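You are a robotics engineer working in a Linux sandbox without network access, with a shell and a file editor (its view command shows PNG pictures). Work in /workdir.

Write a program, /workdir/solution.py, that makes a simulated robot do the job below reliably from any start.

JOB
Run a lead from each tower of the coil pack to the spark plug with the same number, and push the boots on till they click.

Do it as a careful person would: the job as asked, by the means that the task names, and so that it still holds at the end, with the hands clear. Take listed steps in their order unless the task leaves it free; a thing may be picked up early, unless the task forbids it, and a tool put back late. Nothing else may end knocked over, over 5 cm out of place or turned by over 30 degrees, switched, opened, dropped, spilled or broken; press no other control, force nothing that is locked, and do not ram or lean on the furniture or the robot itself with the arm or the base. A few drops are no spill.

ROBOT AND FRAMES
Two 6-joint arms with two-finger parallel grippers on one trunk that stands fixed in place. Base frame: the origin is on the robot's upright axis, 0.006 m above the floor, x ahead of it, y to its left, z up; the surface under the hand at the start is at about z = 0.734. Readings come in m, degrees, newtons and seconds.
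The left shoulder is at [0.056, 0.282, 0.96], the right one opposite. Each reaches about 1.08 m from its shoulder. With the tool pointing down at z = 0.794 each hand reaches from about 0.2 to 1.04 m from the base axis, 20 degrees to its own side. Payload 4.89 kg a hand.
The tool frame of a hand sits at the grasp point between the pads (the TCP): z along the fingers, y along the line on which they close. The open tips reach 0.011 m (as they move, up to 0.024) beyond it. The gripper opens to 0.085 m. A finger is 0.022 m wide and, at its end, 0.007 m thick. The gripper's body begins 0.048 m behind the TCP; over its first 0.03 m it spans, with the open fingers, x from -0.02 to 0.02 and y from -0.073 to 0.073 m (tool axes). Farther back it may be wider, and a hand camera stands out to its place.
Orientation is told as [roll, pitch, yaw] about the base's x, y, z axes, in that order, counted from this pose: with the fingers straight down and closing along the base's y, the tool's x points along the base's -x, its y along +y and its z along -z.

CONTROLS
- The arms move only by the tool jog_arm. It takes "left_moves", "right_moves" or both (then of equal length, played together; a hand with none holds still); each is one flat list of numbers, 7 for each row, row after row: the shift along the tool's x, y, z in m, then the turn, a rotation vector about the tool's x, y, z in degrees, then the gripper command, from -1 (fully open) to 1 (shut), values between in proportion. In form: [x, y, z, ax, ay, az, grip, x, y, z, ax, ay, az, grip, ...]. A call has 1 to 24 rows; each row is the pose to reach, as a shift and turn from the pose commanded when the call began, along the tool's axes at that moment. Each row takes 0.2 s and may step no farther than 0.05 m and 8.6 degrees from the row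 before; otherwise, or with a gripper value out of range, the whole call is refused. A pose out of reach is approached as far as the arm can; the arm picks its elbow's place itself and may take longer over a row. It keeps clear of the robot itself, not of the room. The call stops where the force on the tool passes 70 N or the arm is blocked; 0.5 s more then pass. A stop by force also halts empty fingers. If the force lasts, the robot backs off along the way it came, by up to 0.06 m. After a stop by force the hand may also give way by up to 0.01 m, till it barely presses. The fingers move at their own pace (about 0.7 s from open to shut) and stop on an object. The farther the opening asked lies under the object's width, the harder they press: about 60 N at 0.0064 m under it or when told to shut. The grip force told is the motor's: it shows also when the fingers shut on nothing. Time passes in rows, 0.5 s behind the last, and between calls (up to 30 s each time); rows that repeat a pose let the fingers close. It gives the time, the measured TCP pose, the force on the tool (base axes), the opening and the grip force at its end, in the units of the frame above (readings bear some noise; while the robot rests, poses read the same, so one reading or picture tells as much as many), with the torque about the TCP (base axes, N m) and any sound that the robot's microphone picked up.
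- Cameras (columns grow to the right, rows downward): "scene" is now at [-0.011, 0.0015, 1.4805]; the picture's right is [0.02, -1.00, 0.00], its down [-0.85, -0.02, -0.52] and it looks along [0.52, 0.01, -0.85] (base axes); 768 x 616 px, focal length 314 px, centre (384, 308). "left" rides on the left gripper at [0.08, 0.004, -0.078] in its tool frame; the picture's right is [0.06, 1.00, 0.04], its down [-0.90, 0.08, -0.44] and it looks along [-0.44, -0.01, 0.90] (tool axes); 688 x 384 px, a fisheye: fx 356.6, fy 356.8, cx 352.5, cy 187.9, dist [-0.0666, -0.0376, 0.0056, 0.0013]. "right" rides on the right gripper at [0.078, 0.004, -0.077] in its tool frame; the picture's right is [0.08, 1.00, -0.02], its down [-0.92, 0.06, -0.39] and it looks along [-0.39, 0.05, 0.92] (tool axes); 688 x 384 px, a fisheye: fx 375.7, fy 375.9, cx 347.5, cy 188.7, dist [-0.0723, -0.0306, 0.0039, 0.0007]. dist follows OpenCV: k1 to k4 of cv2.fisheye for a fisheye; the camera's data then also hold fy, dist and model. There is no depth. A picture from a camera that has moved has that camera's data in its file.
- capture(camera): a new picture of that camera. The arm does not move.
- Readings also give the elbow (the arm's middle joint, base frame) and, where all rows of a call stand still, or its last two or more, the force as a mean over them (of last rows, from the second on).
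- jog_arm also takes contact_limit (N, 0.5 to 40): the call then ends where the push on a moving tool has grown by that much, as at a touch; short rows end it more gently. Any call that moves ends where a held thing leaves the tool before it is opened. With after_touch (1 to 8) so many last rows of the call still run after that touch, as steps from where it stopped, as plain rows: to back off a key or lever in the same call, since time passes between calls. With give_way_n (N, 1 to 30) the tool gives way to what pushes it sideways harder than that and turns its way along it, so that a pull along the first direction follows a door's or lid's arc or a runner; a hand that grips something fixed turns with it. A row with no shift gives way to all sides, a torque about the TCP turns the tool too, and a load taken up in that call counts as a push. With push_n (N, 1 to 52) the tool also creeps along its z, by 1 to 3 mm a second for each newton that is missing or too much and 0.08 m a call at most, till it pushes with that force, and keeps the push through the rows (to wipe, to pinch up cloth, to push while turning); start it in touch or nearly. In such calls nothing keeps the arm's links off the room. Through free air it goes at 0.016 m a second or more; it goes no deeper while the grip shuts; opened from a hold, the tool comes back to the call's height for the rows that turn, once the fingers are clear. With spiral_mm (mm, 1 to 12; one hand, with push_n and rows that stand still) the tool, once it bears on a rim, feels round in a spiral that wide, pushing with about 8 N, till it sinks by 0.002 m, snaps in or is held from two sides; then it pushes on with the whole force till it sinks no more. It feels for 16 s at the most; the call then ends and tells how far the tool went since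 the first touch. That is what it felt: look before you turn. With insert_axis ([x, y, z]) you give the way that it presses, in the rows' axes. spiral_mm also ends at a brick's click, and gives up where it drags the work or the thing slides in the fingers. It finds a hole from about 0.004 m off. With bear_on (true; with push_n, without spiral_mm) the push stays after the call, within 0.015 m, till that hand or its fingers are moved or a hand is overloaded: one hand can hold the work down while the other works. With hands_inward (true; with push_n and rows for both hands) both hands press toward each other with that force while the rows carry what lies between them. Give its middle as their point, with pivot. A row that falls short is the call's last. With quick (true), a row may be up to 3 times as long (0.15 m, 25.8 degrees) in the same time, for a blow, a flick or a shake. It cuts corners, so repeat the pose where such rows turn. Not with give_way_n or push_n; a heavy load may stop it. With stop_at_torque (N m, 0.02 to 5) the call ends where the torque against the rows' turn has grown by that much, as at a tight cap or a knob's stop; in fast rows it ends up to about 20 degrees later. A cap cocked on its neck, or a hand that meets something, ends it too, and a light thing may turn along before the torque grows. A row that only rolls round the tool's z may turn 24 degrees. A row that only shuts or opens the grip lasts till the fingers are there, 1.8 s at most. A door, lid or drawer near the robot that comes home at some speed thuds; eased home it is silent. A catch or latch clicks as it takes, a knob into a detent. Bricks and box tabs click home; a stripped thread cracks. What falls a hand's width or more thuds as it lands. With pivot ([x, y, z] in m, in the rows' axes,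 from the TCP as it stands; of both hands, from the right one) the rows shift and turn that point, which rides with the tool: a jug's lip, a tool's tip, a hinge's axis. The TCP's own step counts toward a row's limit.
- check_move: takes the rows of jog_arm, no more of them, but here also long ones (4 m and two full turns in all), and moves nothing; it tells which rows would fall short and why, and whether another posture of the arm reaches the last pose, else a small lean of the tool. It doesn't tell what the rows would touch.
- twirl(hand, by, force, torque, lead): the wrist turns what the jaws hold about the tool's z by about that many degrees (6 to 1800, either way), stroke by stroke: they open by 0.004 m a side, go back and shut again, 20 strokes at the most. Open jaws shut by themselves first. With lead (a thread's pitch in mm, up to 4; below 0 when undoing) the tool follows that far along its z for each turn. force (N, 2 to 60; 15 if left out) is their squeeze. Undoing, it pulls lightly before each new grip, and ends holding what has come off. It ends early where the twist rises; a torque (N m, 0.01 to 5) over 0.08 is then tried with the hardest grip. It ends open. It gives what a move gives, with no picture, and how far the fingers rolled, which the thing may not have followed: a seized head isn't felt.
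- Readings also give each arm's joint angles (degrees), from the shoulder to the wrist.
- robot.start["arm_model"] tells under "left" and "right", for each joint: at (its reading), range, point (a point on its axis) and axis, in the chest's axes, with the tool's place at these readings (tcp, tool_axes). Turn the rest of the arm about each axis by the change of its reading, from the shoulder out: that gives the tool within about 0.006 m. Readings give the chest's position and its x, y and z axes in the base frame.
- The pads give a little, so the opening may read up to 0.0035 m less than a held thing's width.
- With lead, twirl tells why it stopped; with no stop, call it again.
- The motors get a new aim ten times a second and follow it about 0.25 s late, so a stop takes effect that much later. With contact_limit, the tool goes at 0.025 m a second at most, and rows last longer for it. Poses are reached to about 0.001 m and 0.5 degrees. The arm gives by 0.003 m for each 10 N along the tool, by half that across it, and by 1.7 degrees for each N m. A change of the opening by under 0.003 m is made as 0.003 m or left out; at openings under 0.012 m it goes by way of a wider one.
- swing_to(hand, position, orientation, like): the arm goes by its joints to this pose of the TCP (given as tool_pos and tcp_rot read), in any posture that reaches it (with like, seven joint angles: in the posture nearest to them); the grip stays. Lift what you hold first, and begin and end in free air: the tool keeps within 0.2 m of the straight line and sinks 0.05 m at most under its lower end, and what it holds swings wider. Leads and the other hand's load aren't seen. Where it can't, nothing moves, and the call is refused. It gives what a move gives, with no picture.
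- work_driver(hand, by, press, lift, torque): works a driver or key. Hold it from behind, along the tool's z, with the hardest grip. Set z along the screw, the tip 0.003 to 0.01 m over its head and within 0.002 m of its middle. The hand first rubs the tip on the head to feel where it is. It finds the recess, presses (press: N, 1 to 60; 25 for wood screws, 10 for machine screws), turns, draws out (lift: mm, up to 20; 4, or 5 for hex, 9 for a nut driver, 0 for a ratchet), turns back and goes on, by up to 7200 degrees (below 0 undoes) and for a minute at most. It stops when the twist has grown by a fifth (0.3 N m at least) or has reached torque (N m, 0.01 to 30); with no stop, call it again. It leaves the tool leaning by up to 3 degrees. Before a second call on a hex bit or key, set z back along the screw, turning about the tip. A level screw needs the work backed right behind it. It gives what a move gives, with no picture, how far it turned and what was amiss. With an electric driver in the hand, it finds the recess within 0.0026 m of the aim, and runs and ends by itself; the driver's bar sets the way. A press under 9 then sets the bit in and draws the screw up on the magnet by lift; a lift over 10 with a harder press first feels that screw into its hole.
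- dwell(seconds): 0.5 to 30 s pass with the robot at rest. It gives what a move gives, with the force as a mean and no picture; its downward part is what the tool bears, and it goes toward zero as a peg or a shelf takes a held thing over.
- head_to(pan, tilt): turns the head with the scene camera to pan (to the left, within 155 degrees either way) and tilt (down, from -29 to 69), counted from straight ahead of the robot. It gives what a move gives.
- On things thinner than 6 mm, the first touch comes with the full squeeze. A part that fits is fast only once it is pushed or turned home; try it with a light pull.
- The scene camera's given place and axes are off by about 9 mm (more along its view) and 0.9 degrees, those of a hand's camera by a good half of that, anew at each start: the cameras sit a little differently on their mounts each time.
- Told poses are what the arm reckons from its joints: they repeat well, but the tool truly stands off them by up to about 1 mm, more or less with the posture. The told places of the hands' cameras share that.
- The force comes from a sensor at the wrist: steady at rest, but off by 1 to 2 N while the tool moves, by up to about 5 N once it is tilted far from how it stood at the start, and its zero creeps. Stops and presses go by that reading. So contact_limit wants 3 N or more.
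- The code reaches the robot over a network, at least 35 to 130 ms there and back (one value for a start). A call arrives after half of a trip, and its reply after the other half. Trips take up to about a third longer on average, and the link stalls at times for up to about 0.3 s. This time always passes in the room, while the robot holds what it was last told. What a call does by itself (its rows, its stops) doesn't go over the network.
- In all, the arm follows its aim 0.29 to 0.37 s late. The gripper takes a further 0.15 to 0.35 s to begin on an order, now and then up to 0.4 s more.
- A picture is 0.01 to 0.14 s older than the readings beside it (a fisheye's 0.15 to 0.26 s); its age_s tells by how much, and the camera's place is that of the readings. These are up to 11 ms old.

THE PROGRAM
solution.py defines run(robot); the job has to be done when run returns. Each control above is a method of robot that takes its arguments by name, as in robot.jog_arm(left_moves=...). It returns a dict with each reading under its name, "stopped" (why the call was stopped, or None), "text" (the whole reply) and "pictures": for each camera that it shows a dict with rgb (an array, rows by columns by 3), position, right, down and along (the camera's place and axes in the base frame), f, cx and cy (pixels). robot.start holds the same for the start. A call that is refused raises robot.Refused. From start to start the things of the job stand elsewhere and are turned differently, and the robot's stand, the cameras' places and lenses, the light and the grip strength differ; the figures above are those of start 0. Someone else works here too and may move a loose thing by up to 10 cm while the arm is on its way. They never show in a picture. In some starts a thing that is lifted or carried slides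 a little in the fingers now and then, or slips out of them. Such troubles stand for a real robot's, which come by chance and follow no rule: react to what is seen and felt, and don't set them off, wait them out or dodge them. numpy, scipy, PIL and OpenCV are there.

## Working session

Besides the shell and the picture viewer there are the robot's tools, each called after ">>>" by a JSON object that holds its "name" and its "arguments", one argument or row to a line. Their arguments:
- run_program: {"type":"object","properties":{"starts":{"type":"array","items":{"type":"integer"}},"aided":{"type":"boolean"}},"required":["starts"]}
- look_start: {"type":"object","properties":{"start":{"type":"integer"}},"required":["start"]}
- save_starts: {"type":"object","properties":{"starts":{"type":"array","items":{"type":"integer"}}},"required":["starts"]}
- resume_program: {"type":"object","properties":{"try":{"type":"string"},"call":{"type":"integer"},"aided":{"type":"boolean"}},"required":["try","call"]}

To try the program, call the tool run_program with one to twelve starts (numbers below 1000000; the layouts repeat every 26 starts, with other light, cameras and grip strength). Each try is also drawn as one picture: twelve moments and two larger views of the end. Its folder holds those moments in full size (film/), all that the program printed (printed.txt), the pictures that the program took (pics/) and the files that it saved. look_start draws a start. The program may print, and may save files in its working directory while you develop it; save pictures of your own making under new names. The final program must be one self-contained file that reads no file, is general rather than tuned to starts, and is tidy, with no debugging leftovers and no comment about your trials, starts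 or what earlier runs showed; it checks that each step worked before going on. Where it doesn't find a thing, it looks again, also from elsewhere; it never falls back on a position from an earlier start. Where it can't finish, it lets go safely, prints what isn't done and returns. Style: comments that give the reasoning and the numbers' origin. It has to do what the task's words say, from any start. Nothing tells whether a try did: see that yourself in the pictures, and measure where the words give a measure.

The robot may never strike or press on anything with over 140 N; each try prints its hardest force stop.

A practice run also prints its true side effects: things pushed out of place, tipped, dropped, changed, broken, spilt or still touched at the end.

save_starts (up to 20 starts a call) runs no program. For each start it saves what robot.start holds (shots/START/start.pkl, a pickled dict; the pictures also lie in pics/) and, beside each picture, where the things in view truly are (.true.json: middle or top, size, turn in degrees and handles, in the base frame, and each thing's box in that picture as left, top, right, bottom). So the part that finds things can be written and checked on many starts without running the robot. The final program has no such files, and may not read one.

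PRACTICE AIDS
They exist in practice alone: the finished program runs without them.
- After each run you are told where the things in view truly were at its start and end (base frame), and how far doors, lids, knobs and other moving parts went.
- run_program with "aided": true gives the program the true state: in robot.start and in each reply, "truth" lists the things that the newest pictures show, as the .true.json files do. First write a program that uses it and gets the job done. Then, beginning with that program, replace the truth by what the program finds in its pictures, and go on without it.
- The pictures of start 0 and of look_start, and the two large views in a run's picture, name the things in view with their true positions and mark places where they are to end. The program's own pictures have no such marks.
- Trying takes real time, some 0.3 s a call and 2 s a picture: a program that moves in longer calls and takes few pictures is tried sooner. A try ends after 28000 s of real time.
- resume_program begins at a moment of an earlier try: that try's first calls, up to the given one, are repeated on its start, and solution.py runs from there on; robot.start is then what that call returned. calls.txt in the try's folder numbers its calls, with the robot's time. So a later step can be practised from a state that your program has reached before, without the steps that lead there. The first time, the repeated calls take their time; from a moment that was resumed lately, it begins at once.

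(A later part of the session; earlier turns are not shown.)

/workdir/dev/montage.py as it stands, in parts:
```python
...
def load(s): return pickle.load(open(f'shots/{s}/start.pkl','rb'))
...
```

View /workdir/view/m0.jpg

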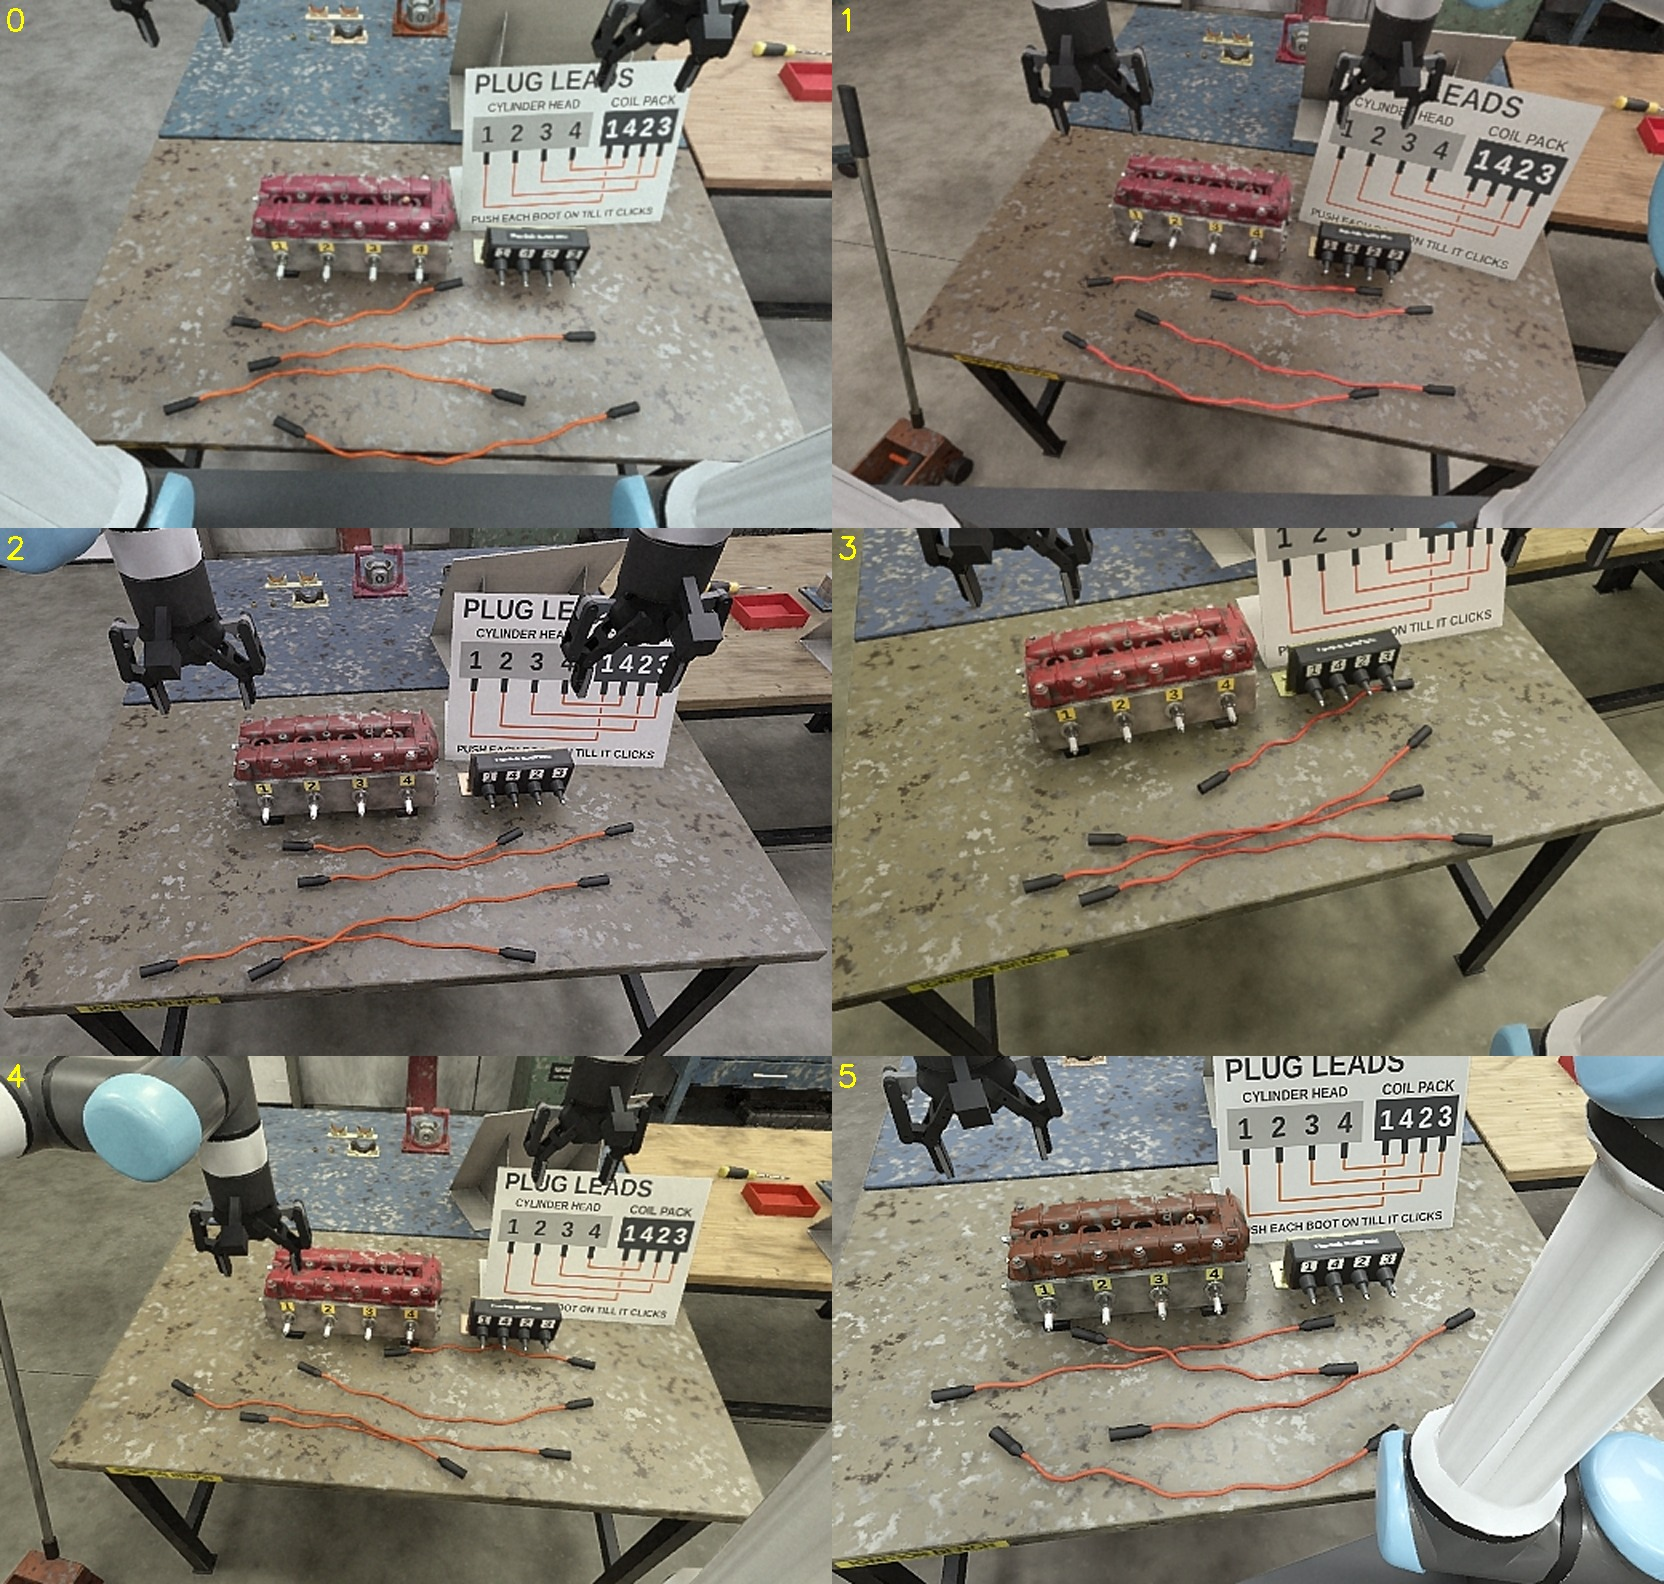

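View /workdir/view/m6.jpg

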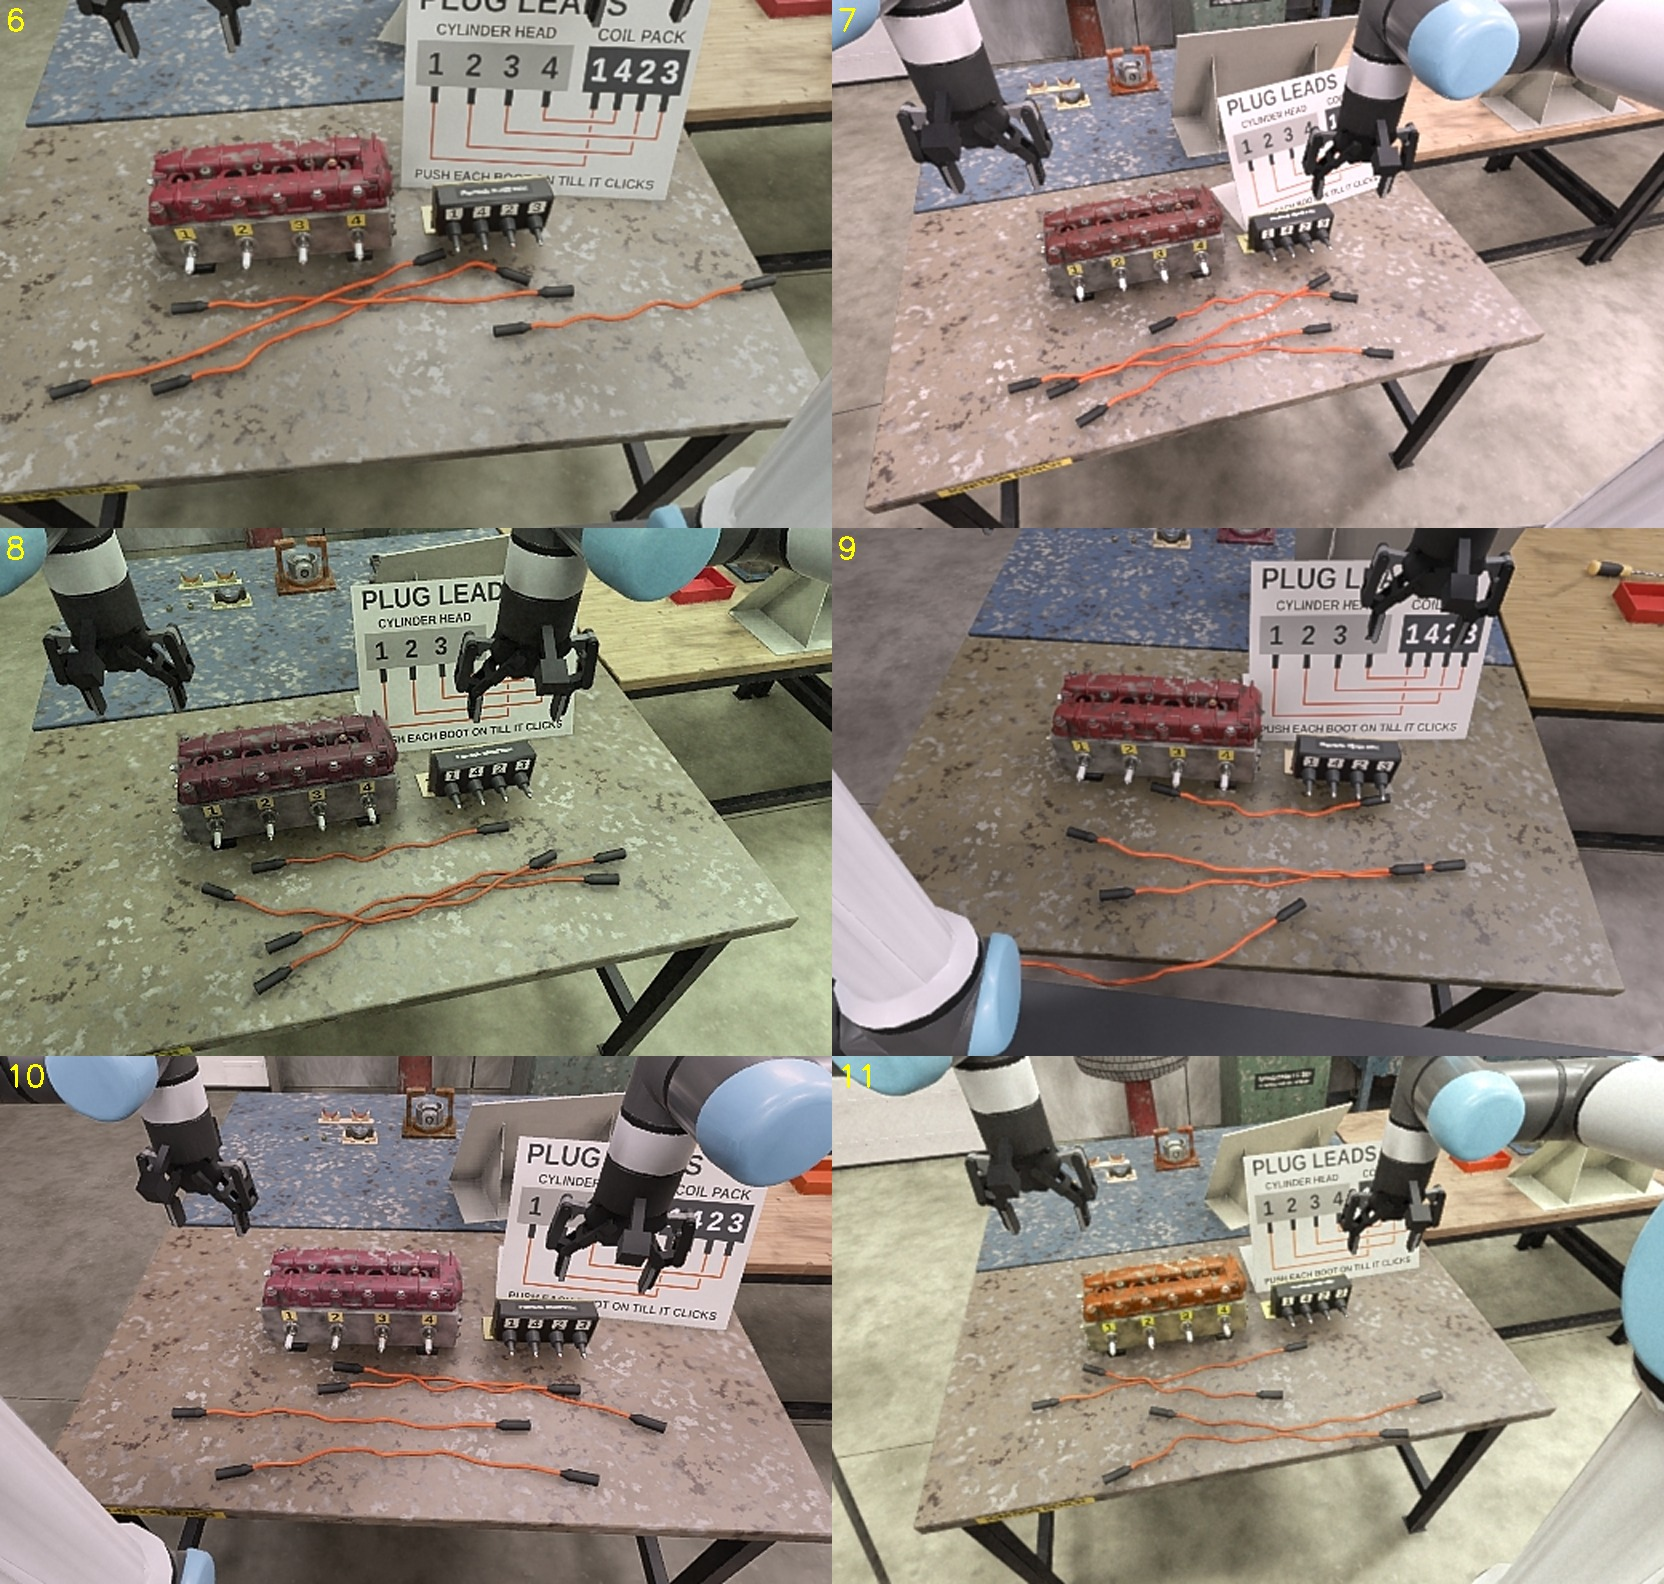

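View /workdir/view/m12.jpg

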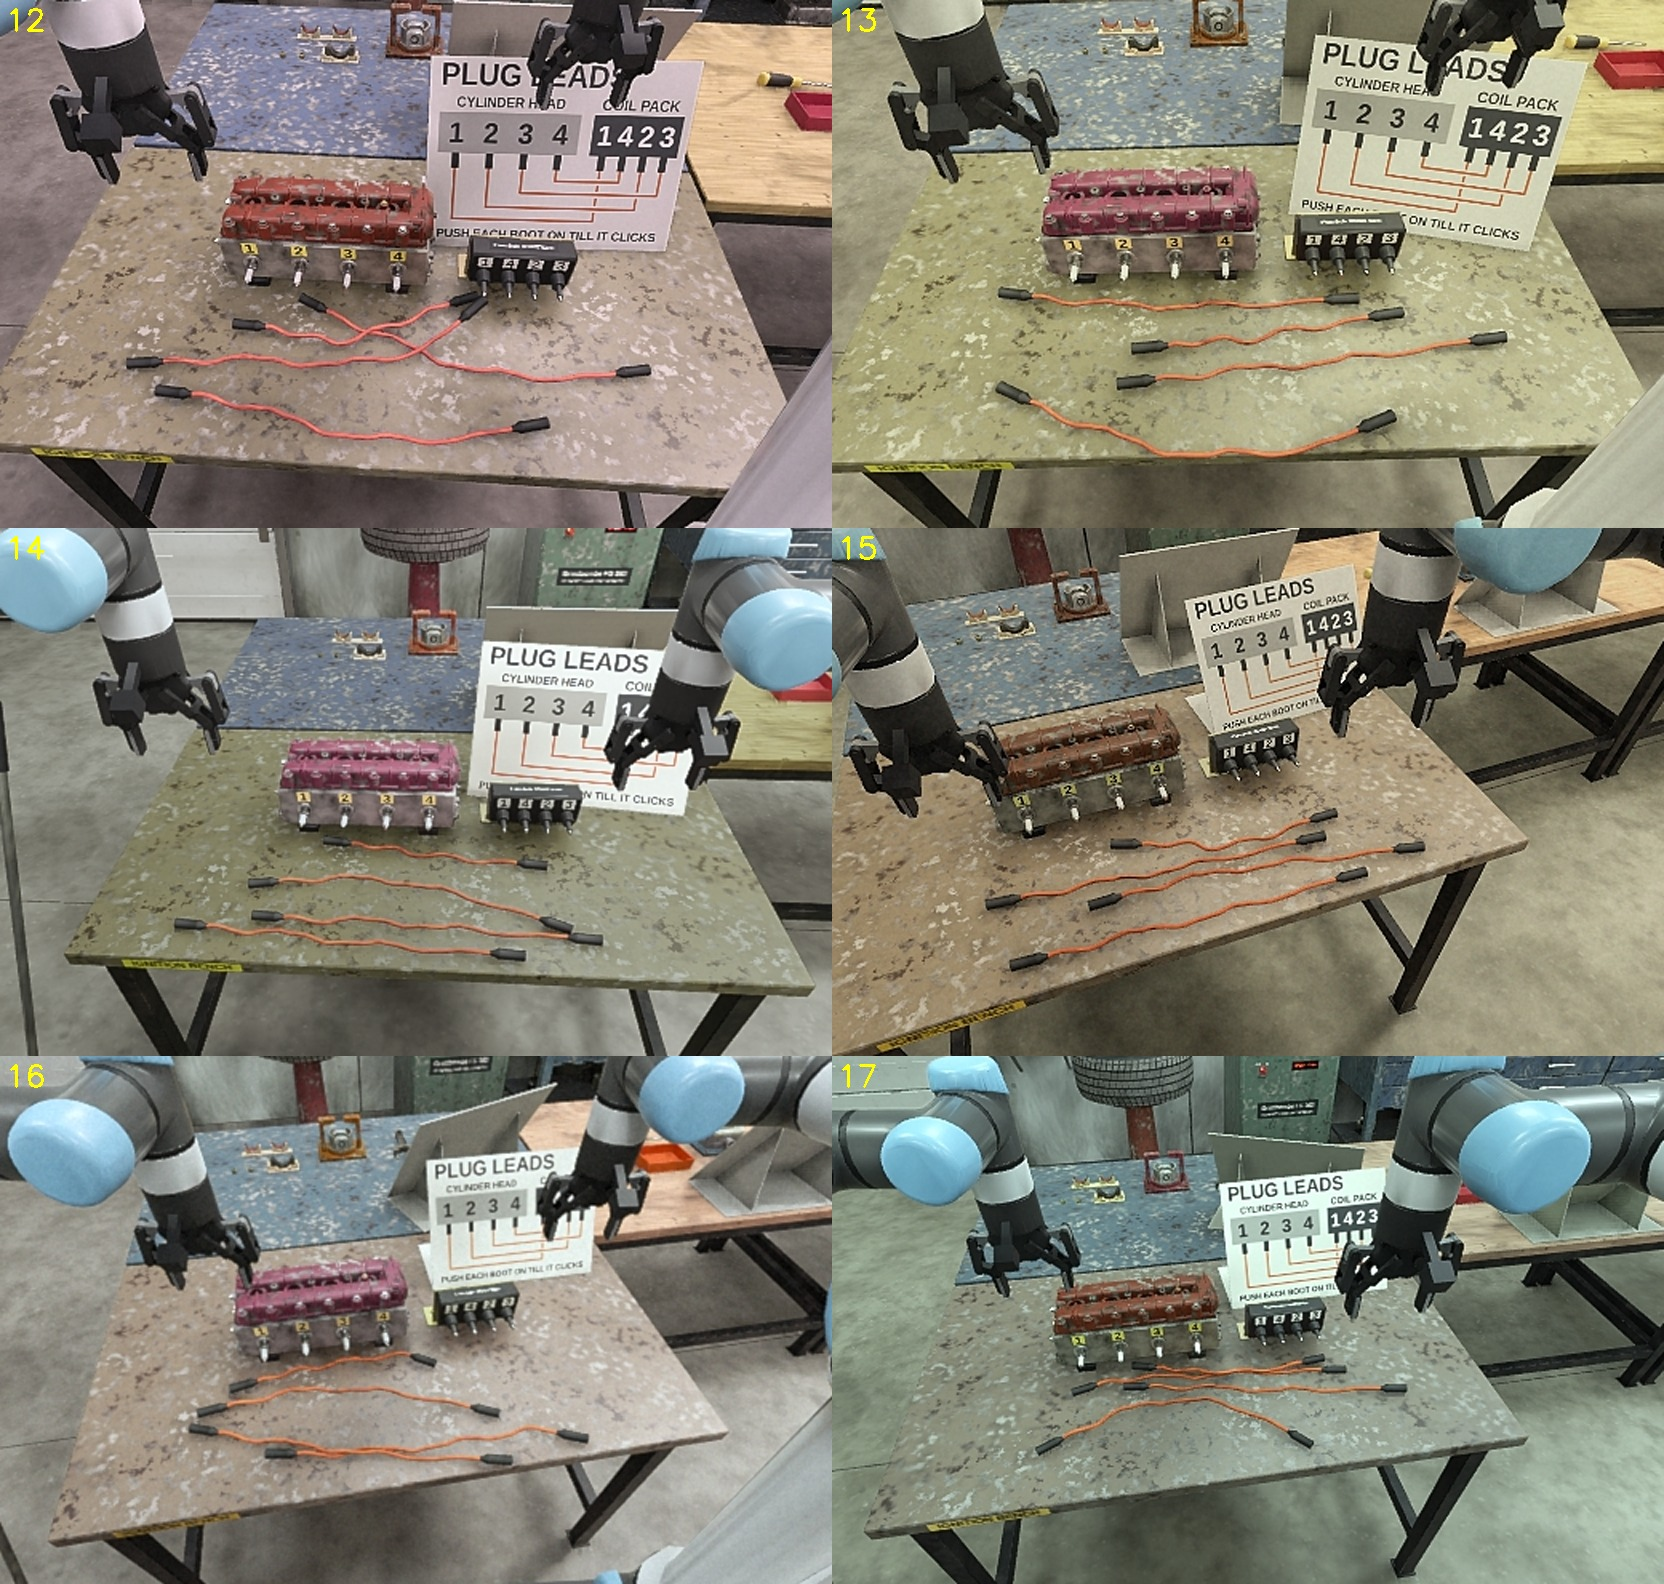

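View /workdir/view/m18.jpg

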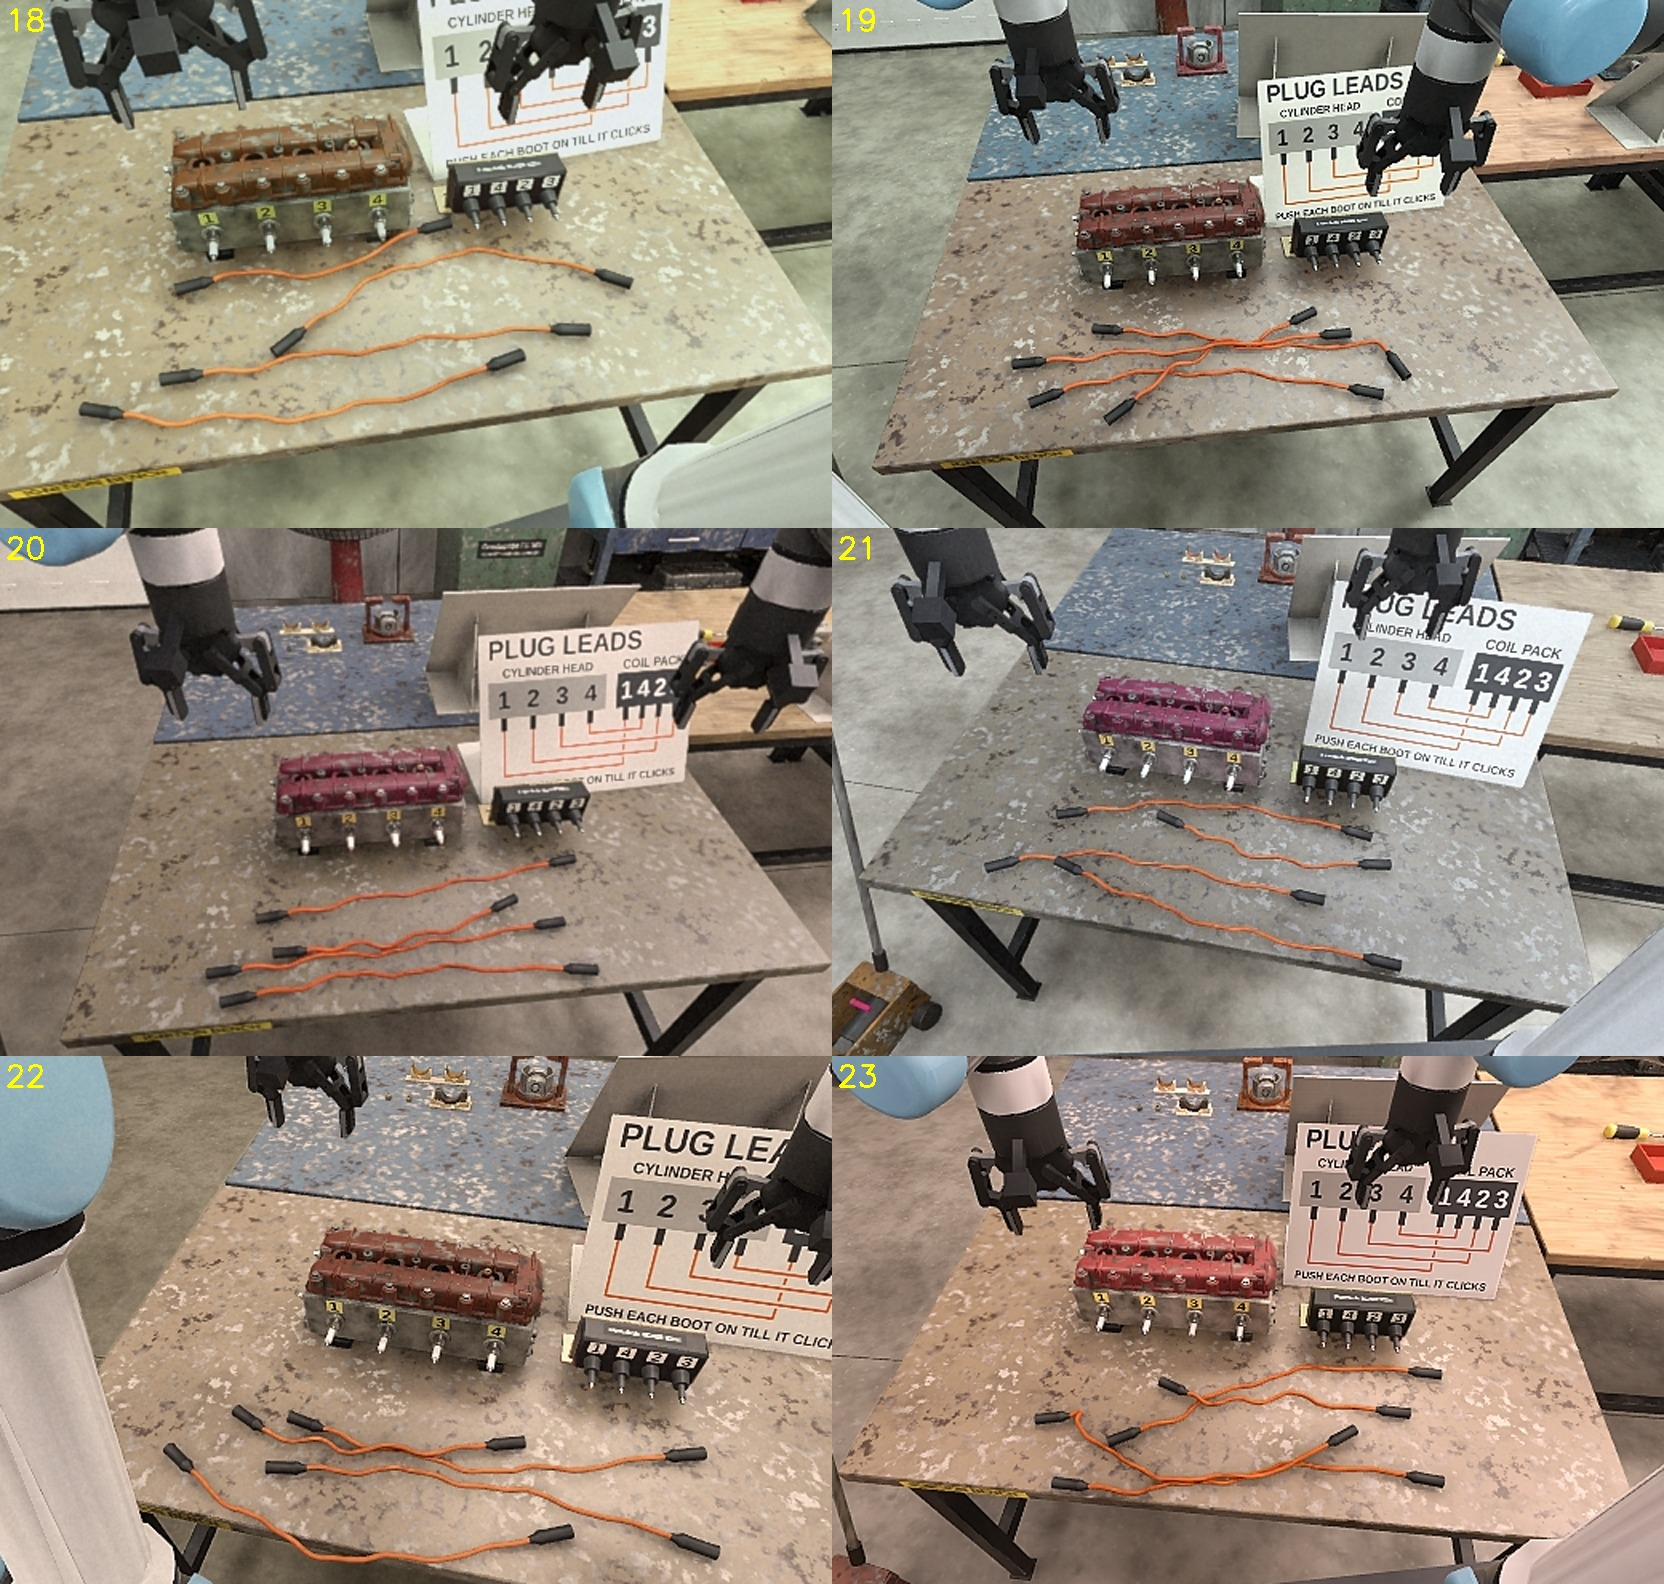

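```bash
cd /workdir; python3 -c "
import json,pickle,numpy as np
for s in range(26):
    t=json.load(open(f'shots/{s}/pics/000_scene.true.json'))['things']
    d=pickle.load(open(f'shots/{s}/start.pkl','rb'))
    print(s,d['head pan, tilt'],d['pictures']['scene']['f'],d['pictures']['scene']['position'],set(x['name'] for x in t)-{'plug lead','lead boot','lead chart'}, d['left_tool_pos'],d['left_tcp_rot'],d['right_tool_pos'],d['right_tcp_rot'])
    print('   ',[tuple(x['centre']) for x in t if x['name']=='lead boot'],set(tuple(x['size']) for x in t if x['name']=='lead boot'))
"
```

```text
0 [1.2, 58.5] 313.9 [-0.011   0.0015  1.4805] set() [0.6094, 0.272, 1.1409] [0.0, 0.0, 0.0] [0.545, -0.2857, 1.1255] [0.0, 0.0, 0.0]
    [(0.242, 0.167, 0.744), (0.277, -0.346, 0.743), (0.352, 0.224, 0.743), (0.41, -0.303, 0.743), (0.277, 0.343, 0.743), (0.299, -0.172, 0.743), (0.429, 0.265, 0.743), (0.514, -0.085, 0.743)] {(0.018, 0.018, 0.054)}
1 [1.6, 54.3] 295.5 [-0.0057  0.0023  1.4861] set() [0.5343, 0.1706, 1.1277] [0.0, 0.0, 0.0] [0.6211, -0.2082, 1.0821] [0.0, 0.0, 0.0]
    [(0.433, 0.277, 0.757), (0.339, -0.227, 0.757), (0.487, 0.151, 0.757), (0.347, -0.355, 0.757), (0.572, 0.256, 0.757), (0.557, -0.27, 0.757), (0.541, 0.011, 0.757), (0.513, -0.356, 0.757)] {(0.018, 0.018, 0.052)}
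2 [-4.2, 51.3] 347.7 [-0.0025 -0.0061  1.4904] set() [0.5362, 0.1614, 1.1038] [0.0, 0.0, -0.1] [0.4819, -0.2864, 1.1325] [0.0, 0.1, 0.0]
    [(0.405, 0.306, 0.741), (0.383, -0.215, 0.741), (0.391, 0.151, 0.743), (0.501, -0.364, 0.741), (0.542, 0.084, 0.741), (0.605, -0.442, 0.741), (0.617, 0.111, 0.741), (0.605, -0.25, 0.741)] {(0.018, 0.018, 0.052)}
3 [-0.3, 55.8] 395.2 [-7.5000e-03 -4.0000e-04  1.4841e+00] set() [0.53, 0.1829, 1.1179] [0.0, 0.0, 0.0] [0.6233, -0.3714, 1.0891] [0.0, 0.0, 0.0]
    [(0.402, 0.159, 0.748), (0.478, -0.358, 0.748), (0.423, 0.235, 0.748), (0.562, -0.278, 0.748), (0.492, 0.155, 0.748), (0.673, -0.32, 0.748), (0.594, 0.002, 0.748), (0.793, -0.307, 0.748)] {(0.018, 0.018, 0.054)}
4 [-2.7, 50.7] 306.3 [-0.0016 -0.004   1.4913] set() [0.5383, 0.1561, 1.0597] [0.0, 0.0, -0.1] [0.6125, -0.2736, 1.1403] [0.0, 0.0, 0.0]
    [(0.572, 0.365, 0.75), (0.384, -0.117, 0.752), (0.5, 0.224, 0.75), (0.402, -0.297, 0.75), (0.608, 0.13, 0.75), (0.503, -0.368, 0.75), (0.646, -0.041, 0.75), (0.602, -0.403, 0.75)] {(0.018, 0.018, 0.052)}
5 [-19.5, 54.8] 378.4 [-0.0109 -0.0266  1.4854] set() [0.5607, 0.0051, 1.0849] [-0.1, 0.0, 0.0] [0.57, -0.5217, 1.1492] [0.0, -0.1, 0.1]
    [(0.447, 0.099, 0.744), (0.291, -0.371, 0.744), (0.411, -0.057, 0.744), (0.439, -0.582, 0.744), (0.552, 0.159, 0.744), (0.503, -0.371, 0.744), (0.59, -0.042, 0.744), (0.414, -0.366, 0.744)] {(0.019, 0.019, 0.055)}
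6 [-4.3, 55.9] 385.7 [-0.0079 -0.0058  1.4839] set() [0.5383, 0.1559, 1.1522] [0.0, 0.0, 0.0] [0.6356, -0.3206, 1.0956] [0.0, -0.1, 0.0]
    [(0.403, 0.404, 0.751), (0.584, -0.094, 0.751), (0.523, 0.259, 0.751), (0.505, -0.271, 0.751), (0.398, 0.27, 0.752), (0.54, -0.215, 0.751), (0.495, -0.565, 0.752), (0.447, -0.197, 0.751)] {(0.018, 0.018, 0.052)}
7 [-5.0, 50.9] 307.0 [-0.0022 -0.0073  1.4909] set() [0.5116, 0.2293, 1.1434] [-0.1, 0.0, 0.1] [0.5612, -0.2256, 1.0683] [0.0, 0.0, 0.0]
    [(0.468, 0.305, 0.758), (0.549, -0.223, 0.758), (0.401, 0.184, 0.758), (0.486, -0.323, 0.758), (0.454, 0.238, 0.759), (0.67, -0.25, 0.758), (0.583, 0.066, 0.758), (0.625, -0.292, 0.758)] {(0.019, 0.019, 0.055)}
8 [-3.3, 50.7] 365.8 [-0.0018 -0.0048  1.4912] set() [0.5778, 0.2529, 1.0605] [0.0, 0.0, 0.0] [0.5286, -0.1865, 1.072] [0.0, 0.0, 0.0]
    [(0.517, 0.216, 0.752), (0.555, -0.287, 0.753), (0.37, 0.124, 0.752), (0.514, -0.372, 0.752), (0.427, 0.113, 0.752), (0.559, -0.398, 0.752), (0.566, 0.146, 0.752), (0.627, -0.221, 0.752)] {(0.018, 0.018, 0.053)}
9 [6.4, 58.4] 321.1 [-0.0113  0.0084  1.4805] set() [0.64, 0.4209, 1.1305] [0.0, 0.0, 0.0] [0.5356, -0.1657, 1.0973] [0.0, 0.0, -0.1]
    [(0.23, 0.416, 0.756), (0.324, -0.07, 0.754), (0.322, 0.197, 0.754), (0.435, -0.321, 0.754), (0.421, 0.276, 0.754), (0.414, -0.25, 0.763), (0.53, 0.156, 0.754), (0.553, -0.208, 0.754)] {(0.018, 0.018, 0.054)}
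10 [13.9, 49.7] 342.6 [-0.003   0.0205  1.4928] set() [0.5552, 0.4059, 1.059] [0.0, -0.2, 0.2] [0.5509, -0.1032, 1.0662] [0.1, 0.0, 0.0]
    [(0.356, 0.355, 0.752), (0.472, -0.156, 0.752), (0.548, 0.258, 0.752), (0.6, -0.26, 0.752), (0.441, 0.474, 0.752), (0.543, -0.048, 0.752), (0.597, 0.245, 0.752), (0.638, -0.125, 0.752)] {(0.019, 0.019, 0.055)}
11 [-3.2, 50.4] 288.5 [-1.3000e-03 -4.8000e-03  1.4918e+00] set() [0.5591, 0.2009, 1.1489] [0.0, 0.0, 0.1] [0.6149, -0.2875, 1.0467] [0.0, -0.1, 0.0]
    [(0.396, 0.174, 0.746), (0.448, -0.335, 0.745), (0.524, 0.096, 0.745), (0.525, -0.427, 0.745), (0.561, 0.333, 0.745), (0.679, -0.186, 0.745), (0.642, 0.244, 0.745), (0.553, -0.115, 0.745)] {(0.018, 0.018, 0.054)}
12 [-3.8, 51.9] 355.3 [-0.0031 -0.0054  1.4896] set() [0.5241, 0.1987, 1.0951] [0.0, 0.0, 0.1] [0.6387, -0.3047, 1.0972] [-0.2, -0.1, -0.2]
    [(0.459, 0.265, 0.747), (0.369, -0.25, 0.747), (0.616, 0.06, 0.747), (0.449, -0.428, 0.747), (0.515, 0.318, 0.747), (0.556, -0.193, 0.785), (0.578, 0.164, 0.747), (0.61, -0.191, 0.747)] {(0.018, 0.018, 0.053)}
13 [-8.1, 51.0] 364.5 [-0.0027 -0.0119  1.4909] set() [0.5395, 0.1505, 1.1073] [0.0, 0.1, 0.0] [0.5926, -0.389, 1.1199] [0.0, 0.0, 0.0]
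    [(0.486, 0.229, 0.757), (0.362, -0.269, 0.757), (0.481, 0.054, 0.757), (0.473, -0.48, 0.757), (0.682, 0.242, 0.757), (0.586, -0.283, 0.757), (0.54, 0.03, 0.757), (0.544, -0.343, 0.757)] {(0.019, 0.019, 0.056)}
14 [0.2, 43.5] 360.9 [5.8000e-03 3.0000e-04 1.5025e+00] set() [0.6215, 0.2824, 1.1184] [0.0, 0.0, 0.0] [0.6076, -0.3271, 1.061] [0.0, 0.1, 0.0]
    [(0.633, 0.361, 0.75), (0.565, -0.168, 0.75), (0.65, 0.232, 0.75), (0.595, -0.297, 0.75), (0.73, 0.253, 0.75), (0.625, -0.257, 0.75), (0.837, 0.126, 0.75), (0.768, -0.241, 0.75)] {(0.019, 0.019, 0.055)}
15 [-10.8, 47.7] 354.7 [ 2.0000e-04 -1.6400e-02  1.4959e+00] set() [0.5212, 0.2058, 1.0524] [0.0, 0.0, 0.0] [0.4842, -0.2823, 1.1178] [0.2, 0.0, 0.0]
    [(0.489, 0.197, 0.749), (0.552, -0.332, 0.749), (0.579, 0.079, 0.749), (0.591, -0.451, 0.749), (0.611, 0.243, 0.749), (0.646, -0.289, 0.749), (0.699, 0.036, 0.749), (0.696, -0.328, 0.749)] {(0.019, 0.019, 0.055)}
16 [-2.7, 52.0] 295.9 [-0.0032 -0.0039  1.4893] set() [0.5121, 0.2273, 1.0686] [0.0, 0.0, 0.0] [0.5963, -0.3143, 1.0665] [0.1, -0.1, -0.1]
    [(0.467, 0.328, 0.753), (0.38, -0.198, 0.753), (0.411, 0.181, 0.753), (0.421, -0.345, 0.753), (0.513, 0.322, 0.753), (0.485, -0.196, 0.753), (0.569, 0.271, 0.753), (0.616, -0.09, 0.753)] {(0.019, 0.019, 0.055)}
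17 [-7.5, 46.1] 313.3 [ 0.0025 -0.0116  1.4983] set() [0.6592, 0.197, 1.0588] [0.0, 0.0, -0.1] [0.4856, -0.2794, 1.1008] [0.2, 0.1, 0.0]
    [(0.603, 0.251, 0.741), (0.552, -0.217, 0.741), (0.731, 0.087, 0.741), (0.649, -0.437, 0.741), (0.74, 0.195, 0.741), (0.719, -0.331, 0.741), (0.787, 0.069, 0.741), (0.754, -0.294, 0.742)] {(0.018, 0.018, 0.052)}
18 [-16.1, 54.8] 396.3 [-0.0094 -0.0221  1.4854] set() [0.474, 0.0096, 1.1495] [-0.1, 0.0, 0.0] [0.4879, -0.3459, 1.0669] [0.0, 0.0, 0.0]
    [(0.448, 0.216, 0.744), (0.377, -0.305, 0.744), (0.472, 0.115, 0.744), (0.399, -0.412, 0.744), (0.488, -0.032, 0.744), (0.465, -0.513, 0.744), (0.62, 0.082, 0.745), (0.634, -0.291, 0.745)] {(0.019, 0.019, 0.055)}
19 [-0.5, 52.3] 313.1 [-3.300e-03 -7.000e-04  1.489e+00] set() [0.5978, 0.2111, 1.1084] [0.0, 0.0, 0.0] [0.5116, -0.2294, 1.0812] [0.0, 0.0, 0.0]
    [(0.397, 0.301, 0.757), (0.398, -0.221, 0.757), (0.531, 0.217, 0.758), (0.448, -0.284, 0.757), (0.464, 0.344, 0.757), (0.513, -0.187, 0.758), (0.37, 0.177, 0.758), (0.554, -0.134, 0.757)] {(0.019, 0.019, 0.056)}
20 [5.0, 46.7] 332.2 [0.0023 0.0078 1.4973] set() [0.5071, 0.2389, 1.1621] [0.0, -0.1, 0.0] [0.5945, -0.3495, 1.1304] [0.0, 0.0, 0.0]
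    [(0.357, 0.259, 0.757), (0.456, -0.261, 0.757), (0.4, 0.293, 0.757), (0.538, -0.22, 0.757), (0.508, 0.244, 0.757), (0.681, -0.259, 0.757), (0.444, 0.199, 0.757), (0.572, -0.146, 0.757)] {(0.018, 0.018, 0.054)}
21 [-1.7, 53.0] 308.2 [-0.0043 -0.0024  1.4879] set() [0.5125, 0.2271, 1.1209] [0.0, 0.0, 0.0] [0.6014, -0.2579, 1.0999] [0.0, 0.0, 0.1]
    [(0.492, 0.352, 0.745), (0.409, -0.165, 0.745), (0.482, 0.235, 0.745), (0.294, -0.262, 0.745), (0.603, 0.249, 0.745), (0.538, -0.271, 0.745), (0.578, 0.064, 0.745), (0.469, -0.288, 0.745)] {(0.019, 0.019, 0.056)}
22 [17.0, 51.1] 381.4 [-0.0056  0.0246  1.4908] set() [0.6707, 0.3348, 1.077] [0.0, 0.0, 0.0] [0.5669, -0.2028, 1.0606] [0.0, 0.0, 0.0]
    [(0.327, 0.432, 0.756), (0.362, -0.068, 0.756), (0.356, 0.287, 0.756), (0.4, -0.239, 0.756), (0.432, 0.288, 0.756), (0.53, -0.226, 0.756), (0.414, 0.369, 0.756), (0.477, 0.011, 0.758)] {(0.018, 0.018, 0.054)}
23 [-5.7, 54.2] 329.5 [-0.006  -0.008   1.4862] set() [0.5401, 0.1509, 1.0687] [0.0, 0.0, 0.0] [0.5571, -0.2821, 1.0588] [-0.1, -0.1, 0.1]
    [(0.346, 0.197, 0.745), (0.302, -0.328, 0.745), (0.421, 0.119, 0.745), (0.492, -0.39, 0.745), (0.467, 0.235, 0.745), (0.384, -0.221, 0.746), (0.506, 0.036, 0.746), (0.421, -0.315, 0.745)] {(0.018, 0.018, 0.054)}
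24 [-11.7, 59.2] 287.2 [-0.0134 -0.015   1.4796] set() [0.4996, 0.2543, 1.1475] [0.0, 0.0, 0.0] [0.6264, -0.2389, 1.0584] [0.0, -0.1, 0.1]
    [(0.321, 0.278, 0.748), (0.27, -0.247, 0.748), (0.392, 0.115, 0.748), (0.385, -0.404, 0.748), (0.487, 0.148, 0.748), (0.465, -0.383, 0.748), (0.425, 0.258, 0.748), (0.429, -0.115, 0.748)] {(0.018, 0.018, 0.054)}
25 [-3.0, 48.2] 339.3 [ 1.000e-03 -4.600e-03  1.495e+00] set() [0.5224, 0.2029, 1.1449] [0.0, 0.0, 0.0] [0.4758, -0.2966, 1.1578] [0.0, -0.1, 0.0]
    [(0.45, 0.055, 0.756), (0.736, -0.382, 0.756), (0.551, 0.032, 0.756), (0.856, -0.405, 0.756), (0.418, 0.172, 0.756), (0.716, -0.266, 0.756), (0.515, 0.111, 0.756), (0.771, -0.161, 0.756)] {(0.019, 0.019, 0.055)}
```

```bash
cd /workdir; cat > dev/base.py <<'E'
import numpy as np, cv2, pickle, time
from scipy.spatial.transform import Rotation as Rot
R0=np.diag([-1.,1.,-1.])
def unit(v): v=np.asarray(v,float); return v/np.linalg.norm(v,axis=-1,keepdims=True)
def rpy(r,p,y): return Rot.from_euler('xyz',[r,p,y],degrees=True).as_matrix()@R0
class Cam:
    def __init__(s,p):
        s.rgb=p.get('rgb'); s.pos=np.array(p['position'],float)
        M=np.array([p['right'],p['down'],p['along']],float).T
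        u,_,vt=np.linalg.svd(M); s.R=u@vt
        s.f=np.array([p['f'],p.get('fy',p['f'])]); s.c=np.array([p['cx'],p['cy']])
        s.k=np.array(p['dist']) if p.get('model')=='fisheye' else None
    def project(s,P):
        q=(np.asarray(P,float)-s.pos)@s.R
        if s.k is None: return q[...,:2]/np.maximum(q[...,2:],1e-6)*s.f+s.c
        r=np.hypot(q[...,0],q[...,1])+1e-12; t=np.arctan2(r,q[...,2]); t2=t*t
        d=t*(1+t2*(s.k[0]+t2*(s.k[1]+t2*(s.k[2]+t2*s.k[3]))))
        return q[...,:2]*(d/r)[...,None]*s.f+s.c
    def ray(s,uv):
        m=(np.asarray(uv,float)-s.c)/s.f
        if s.k is None: return unit(np.concatenate([m,np.ones_like(m[...,:1])],-1))@s.R.T
        d=np.linalg.norm(m,axis=-1)+1e-12; t=d.copy()
        for _ in range(12):
            t2=t*t; t=d/(1+t2*(s.k[0]+t2*(s.k[1]+t2*(s.k[2]+t2*s.k[3]))))
        return np.concatenate([m*(np.sin(t)/d)[...,None],np.cos(t)[...,None]],-1)@s.R.T
    def on_z(s,uv,z):
        r=s.ray(uv); return s.pos+r*((z-s.pos[2])/r[...,2])[...,None]
class Bot:
    def __init__(s,robot):
        s.r=robot; s.last=robot.start; s.grip={'left':-1.,'right':-1.}; s.n=0
    def pose(s,h): return np.array(s.last[h+'_tool_pos']),rpy(*s.last[h+'_tcp_rot'])
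    def rows(s,h,p,R,n=None,step=0.045,turn=8.):
        p0,Ra=s.pose(h); d=Ra.T@(np.asarray(p)-p0); w=Rot.from_matrix(Ra.T@R).as_rotvec(degrees=True)
        need=max(1,int(np.ceil(max(np.linalg.norm(d)/step,np.linalg.norm(w)/turn))))
        if n is None: return need
        return [[*(d*(i+1)/n),*(w*(i+1)/n),s.grip[h]] for i in range(n)]
    def move(s,goals,step=0.045,turn=8.,**kw):
        while True:
            n=max(s.rows(h,*g,step=step,turn=turn) for h,g in goals.items())
            a={h+'_moves':[float(x) for r in s.rows(h,*g,n=n)[:24] for x in r] for h,g in goals.items()}
            s.last=s.r.jog_arm(**a,**kw)
            if s.last['stopped']: print('STOP',s.last['stopped'])
            if n<=24 or s.last['stopped']: return s.last
    def snap(s,c,tag=''):
        o=s.r.capture(camera=c); p=o['pictures'][c]
        pickle.dump(dict(pic=p,cam=c,read={k:v for k,v in s.last.items() if k not in('pictures',)},truth=o.get('truth')),open(f'snap{s.n:03d}_{c}{tag}.pkl','wb')); s.n+=1
        return Cam(p)
E
python3 - <<'E'
import sys; sys.path.insert(0,'dev')
from base import *
d=pickle.load(open('shots/0/start.pkl','rb'))
c=Cam(d['pictures']['scene']); r=Cam(d['pictures']['right'])
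def tri(obs):
    A=np.zeros((3,3));b=np.zeros(3)
    for cam,uv in obs:
        v=cam.ray(uv);M=np.eye(3)-np.outer(v,v);A+=M;b+=M@cam.pos
    return np.linalg.solve(A,b)
print(tri([(c,(402,285)),(r,(539,88))]), tri([(c,(499,290)),(r,(327,53))]), tri([(c,(454,288)),(r,(439,64))]))
print(c.on_z([[316,283],[344,284],[373,285],[402,285],[454,288],[499,290]],0.80))
E
```

```text
[ 0.48645057 -0.03457866  0.79427795] [ 0.48202846 -0.29586434  0.78279625] [ 0.47993361 -0.17191815  0.79419214]
[[ 0.48073658  0.19322736  0.8       ]
 [ 0.4789632   0.11810698  0.8       ]
 [ 0.47725081  0.04063171  0.8       ]
 [ 0.47880955 -0.03655966  0.8       ]
 [ 0.47183483 -0.17403338  0.8       ]
 [ 0.46778183 -0.2919827   0.8       ]]
```

```bash
cd /workdir; cat > dev/e1.py <<'E'
def run(robot):
    b=Bot(robot); t=time.time()
    def go(h,p,r):
        o=b.move({h:(np.array(p),rpy(*r))}); print(h,p,r,o[h+'_tool_pos'],o[h+'_tcp_rot'],o[h+'_joint angles'],list(o.get('pictures',{})),o['time_s'],round(time.time()-t,1)); return o
    o=go('left',(0.45,0.10,1.0),(0,0,0)); print(o['text']); print(o.keys()); b.snap('left')
    go('right',(0.45,-0.23,1.0),(0,0,0)); b.snap('right')
    go('right',(0.43,-0.23,0.86),(0,-15,0)); b.snap('right')
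    go('left',(0.43,0.15,0.86),(0,-15,0)); b.snap('left')
    go('left',(0.43,0.02,0.86),(0,-15,0)); b.snap('left')
    b.snap('scene')
    go('left',(0.40,0.25,0.9),(0,0,0))
    go('left',(0.46,0.28,0.80),(0,-45,-85)); b.snap('left')
    go('right',(0.40,-0.35,0.9),(0,0,0))
    go('right',(0.46,-0.38,0.80),(0,-45,85)); b.snap('right')
    b.snap('scene')
    go('right',(0.40,-0.35,0.9),(0,0,0))
    go('right',(0.42,-0.23,0.80),(0,-45,0)); b.snap('right')
    go('left',(0.40,0.25,0.9),(0,0,0))
    go('left',(0.42,0.12,0.80),(0,-45,0)); b.snap('left')
    go('left',(0.36,0.26,0.9),(0,0,90)); b.snap('left')
    go('left',(0.352,0.224,0.80),(0,0,104)); b.snap('left')
    go('left',(0.36,0.26,0.9),(0,0,0))
    go('left',(0.39,0.36,0.775),(0,-45,-90)); b.snap('left')
    b.snap('scene')
E
cat dev/base.py dev/e1.py > solution.py
```

```text
(no output)
```

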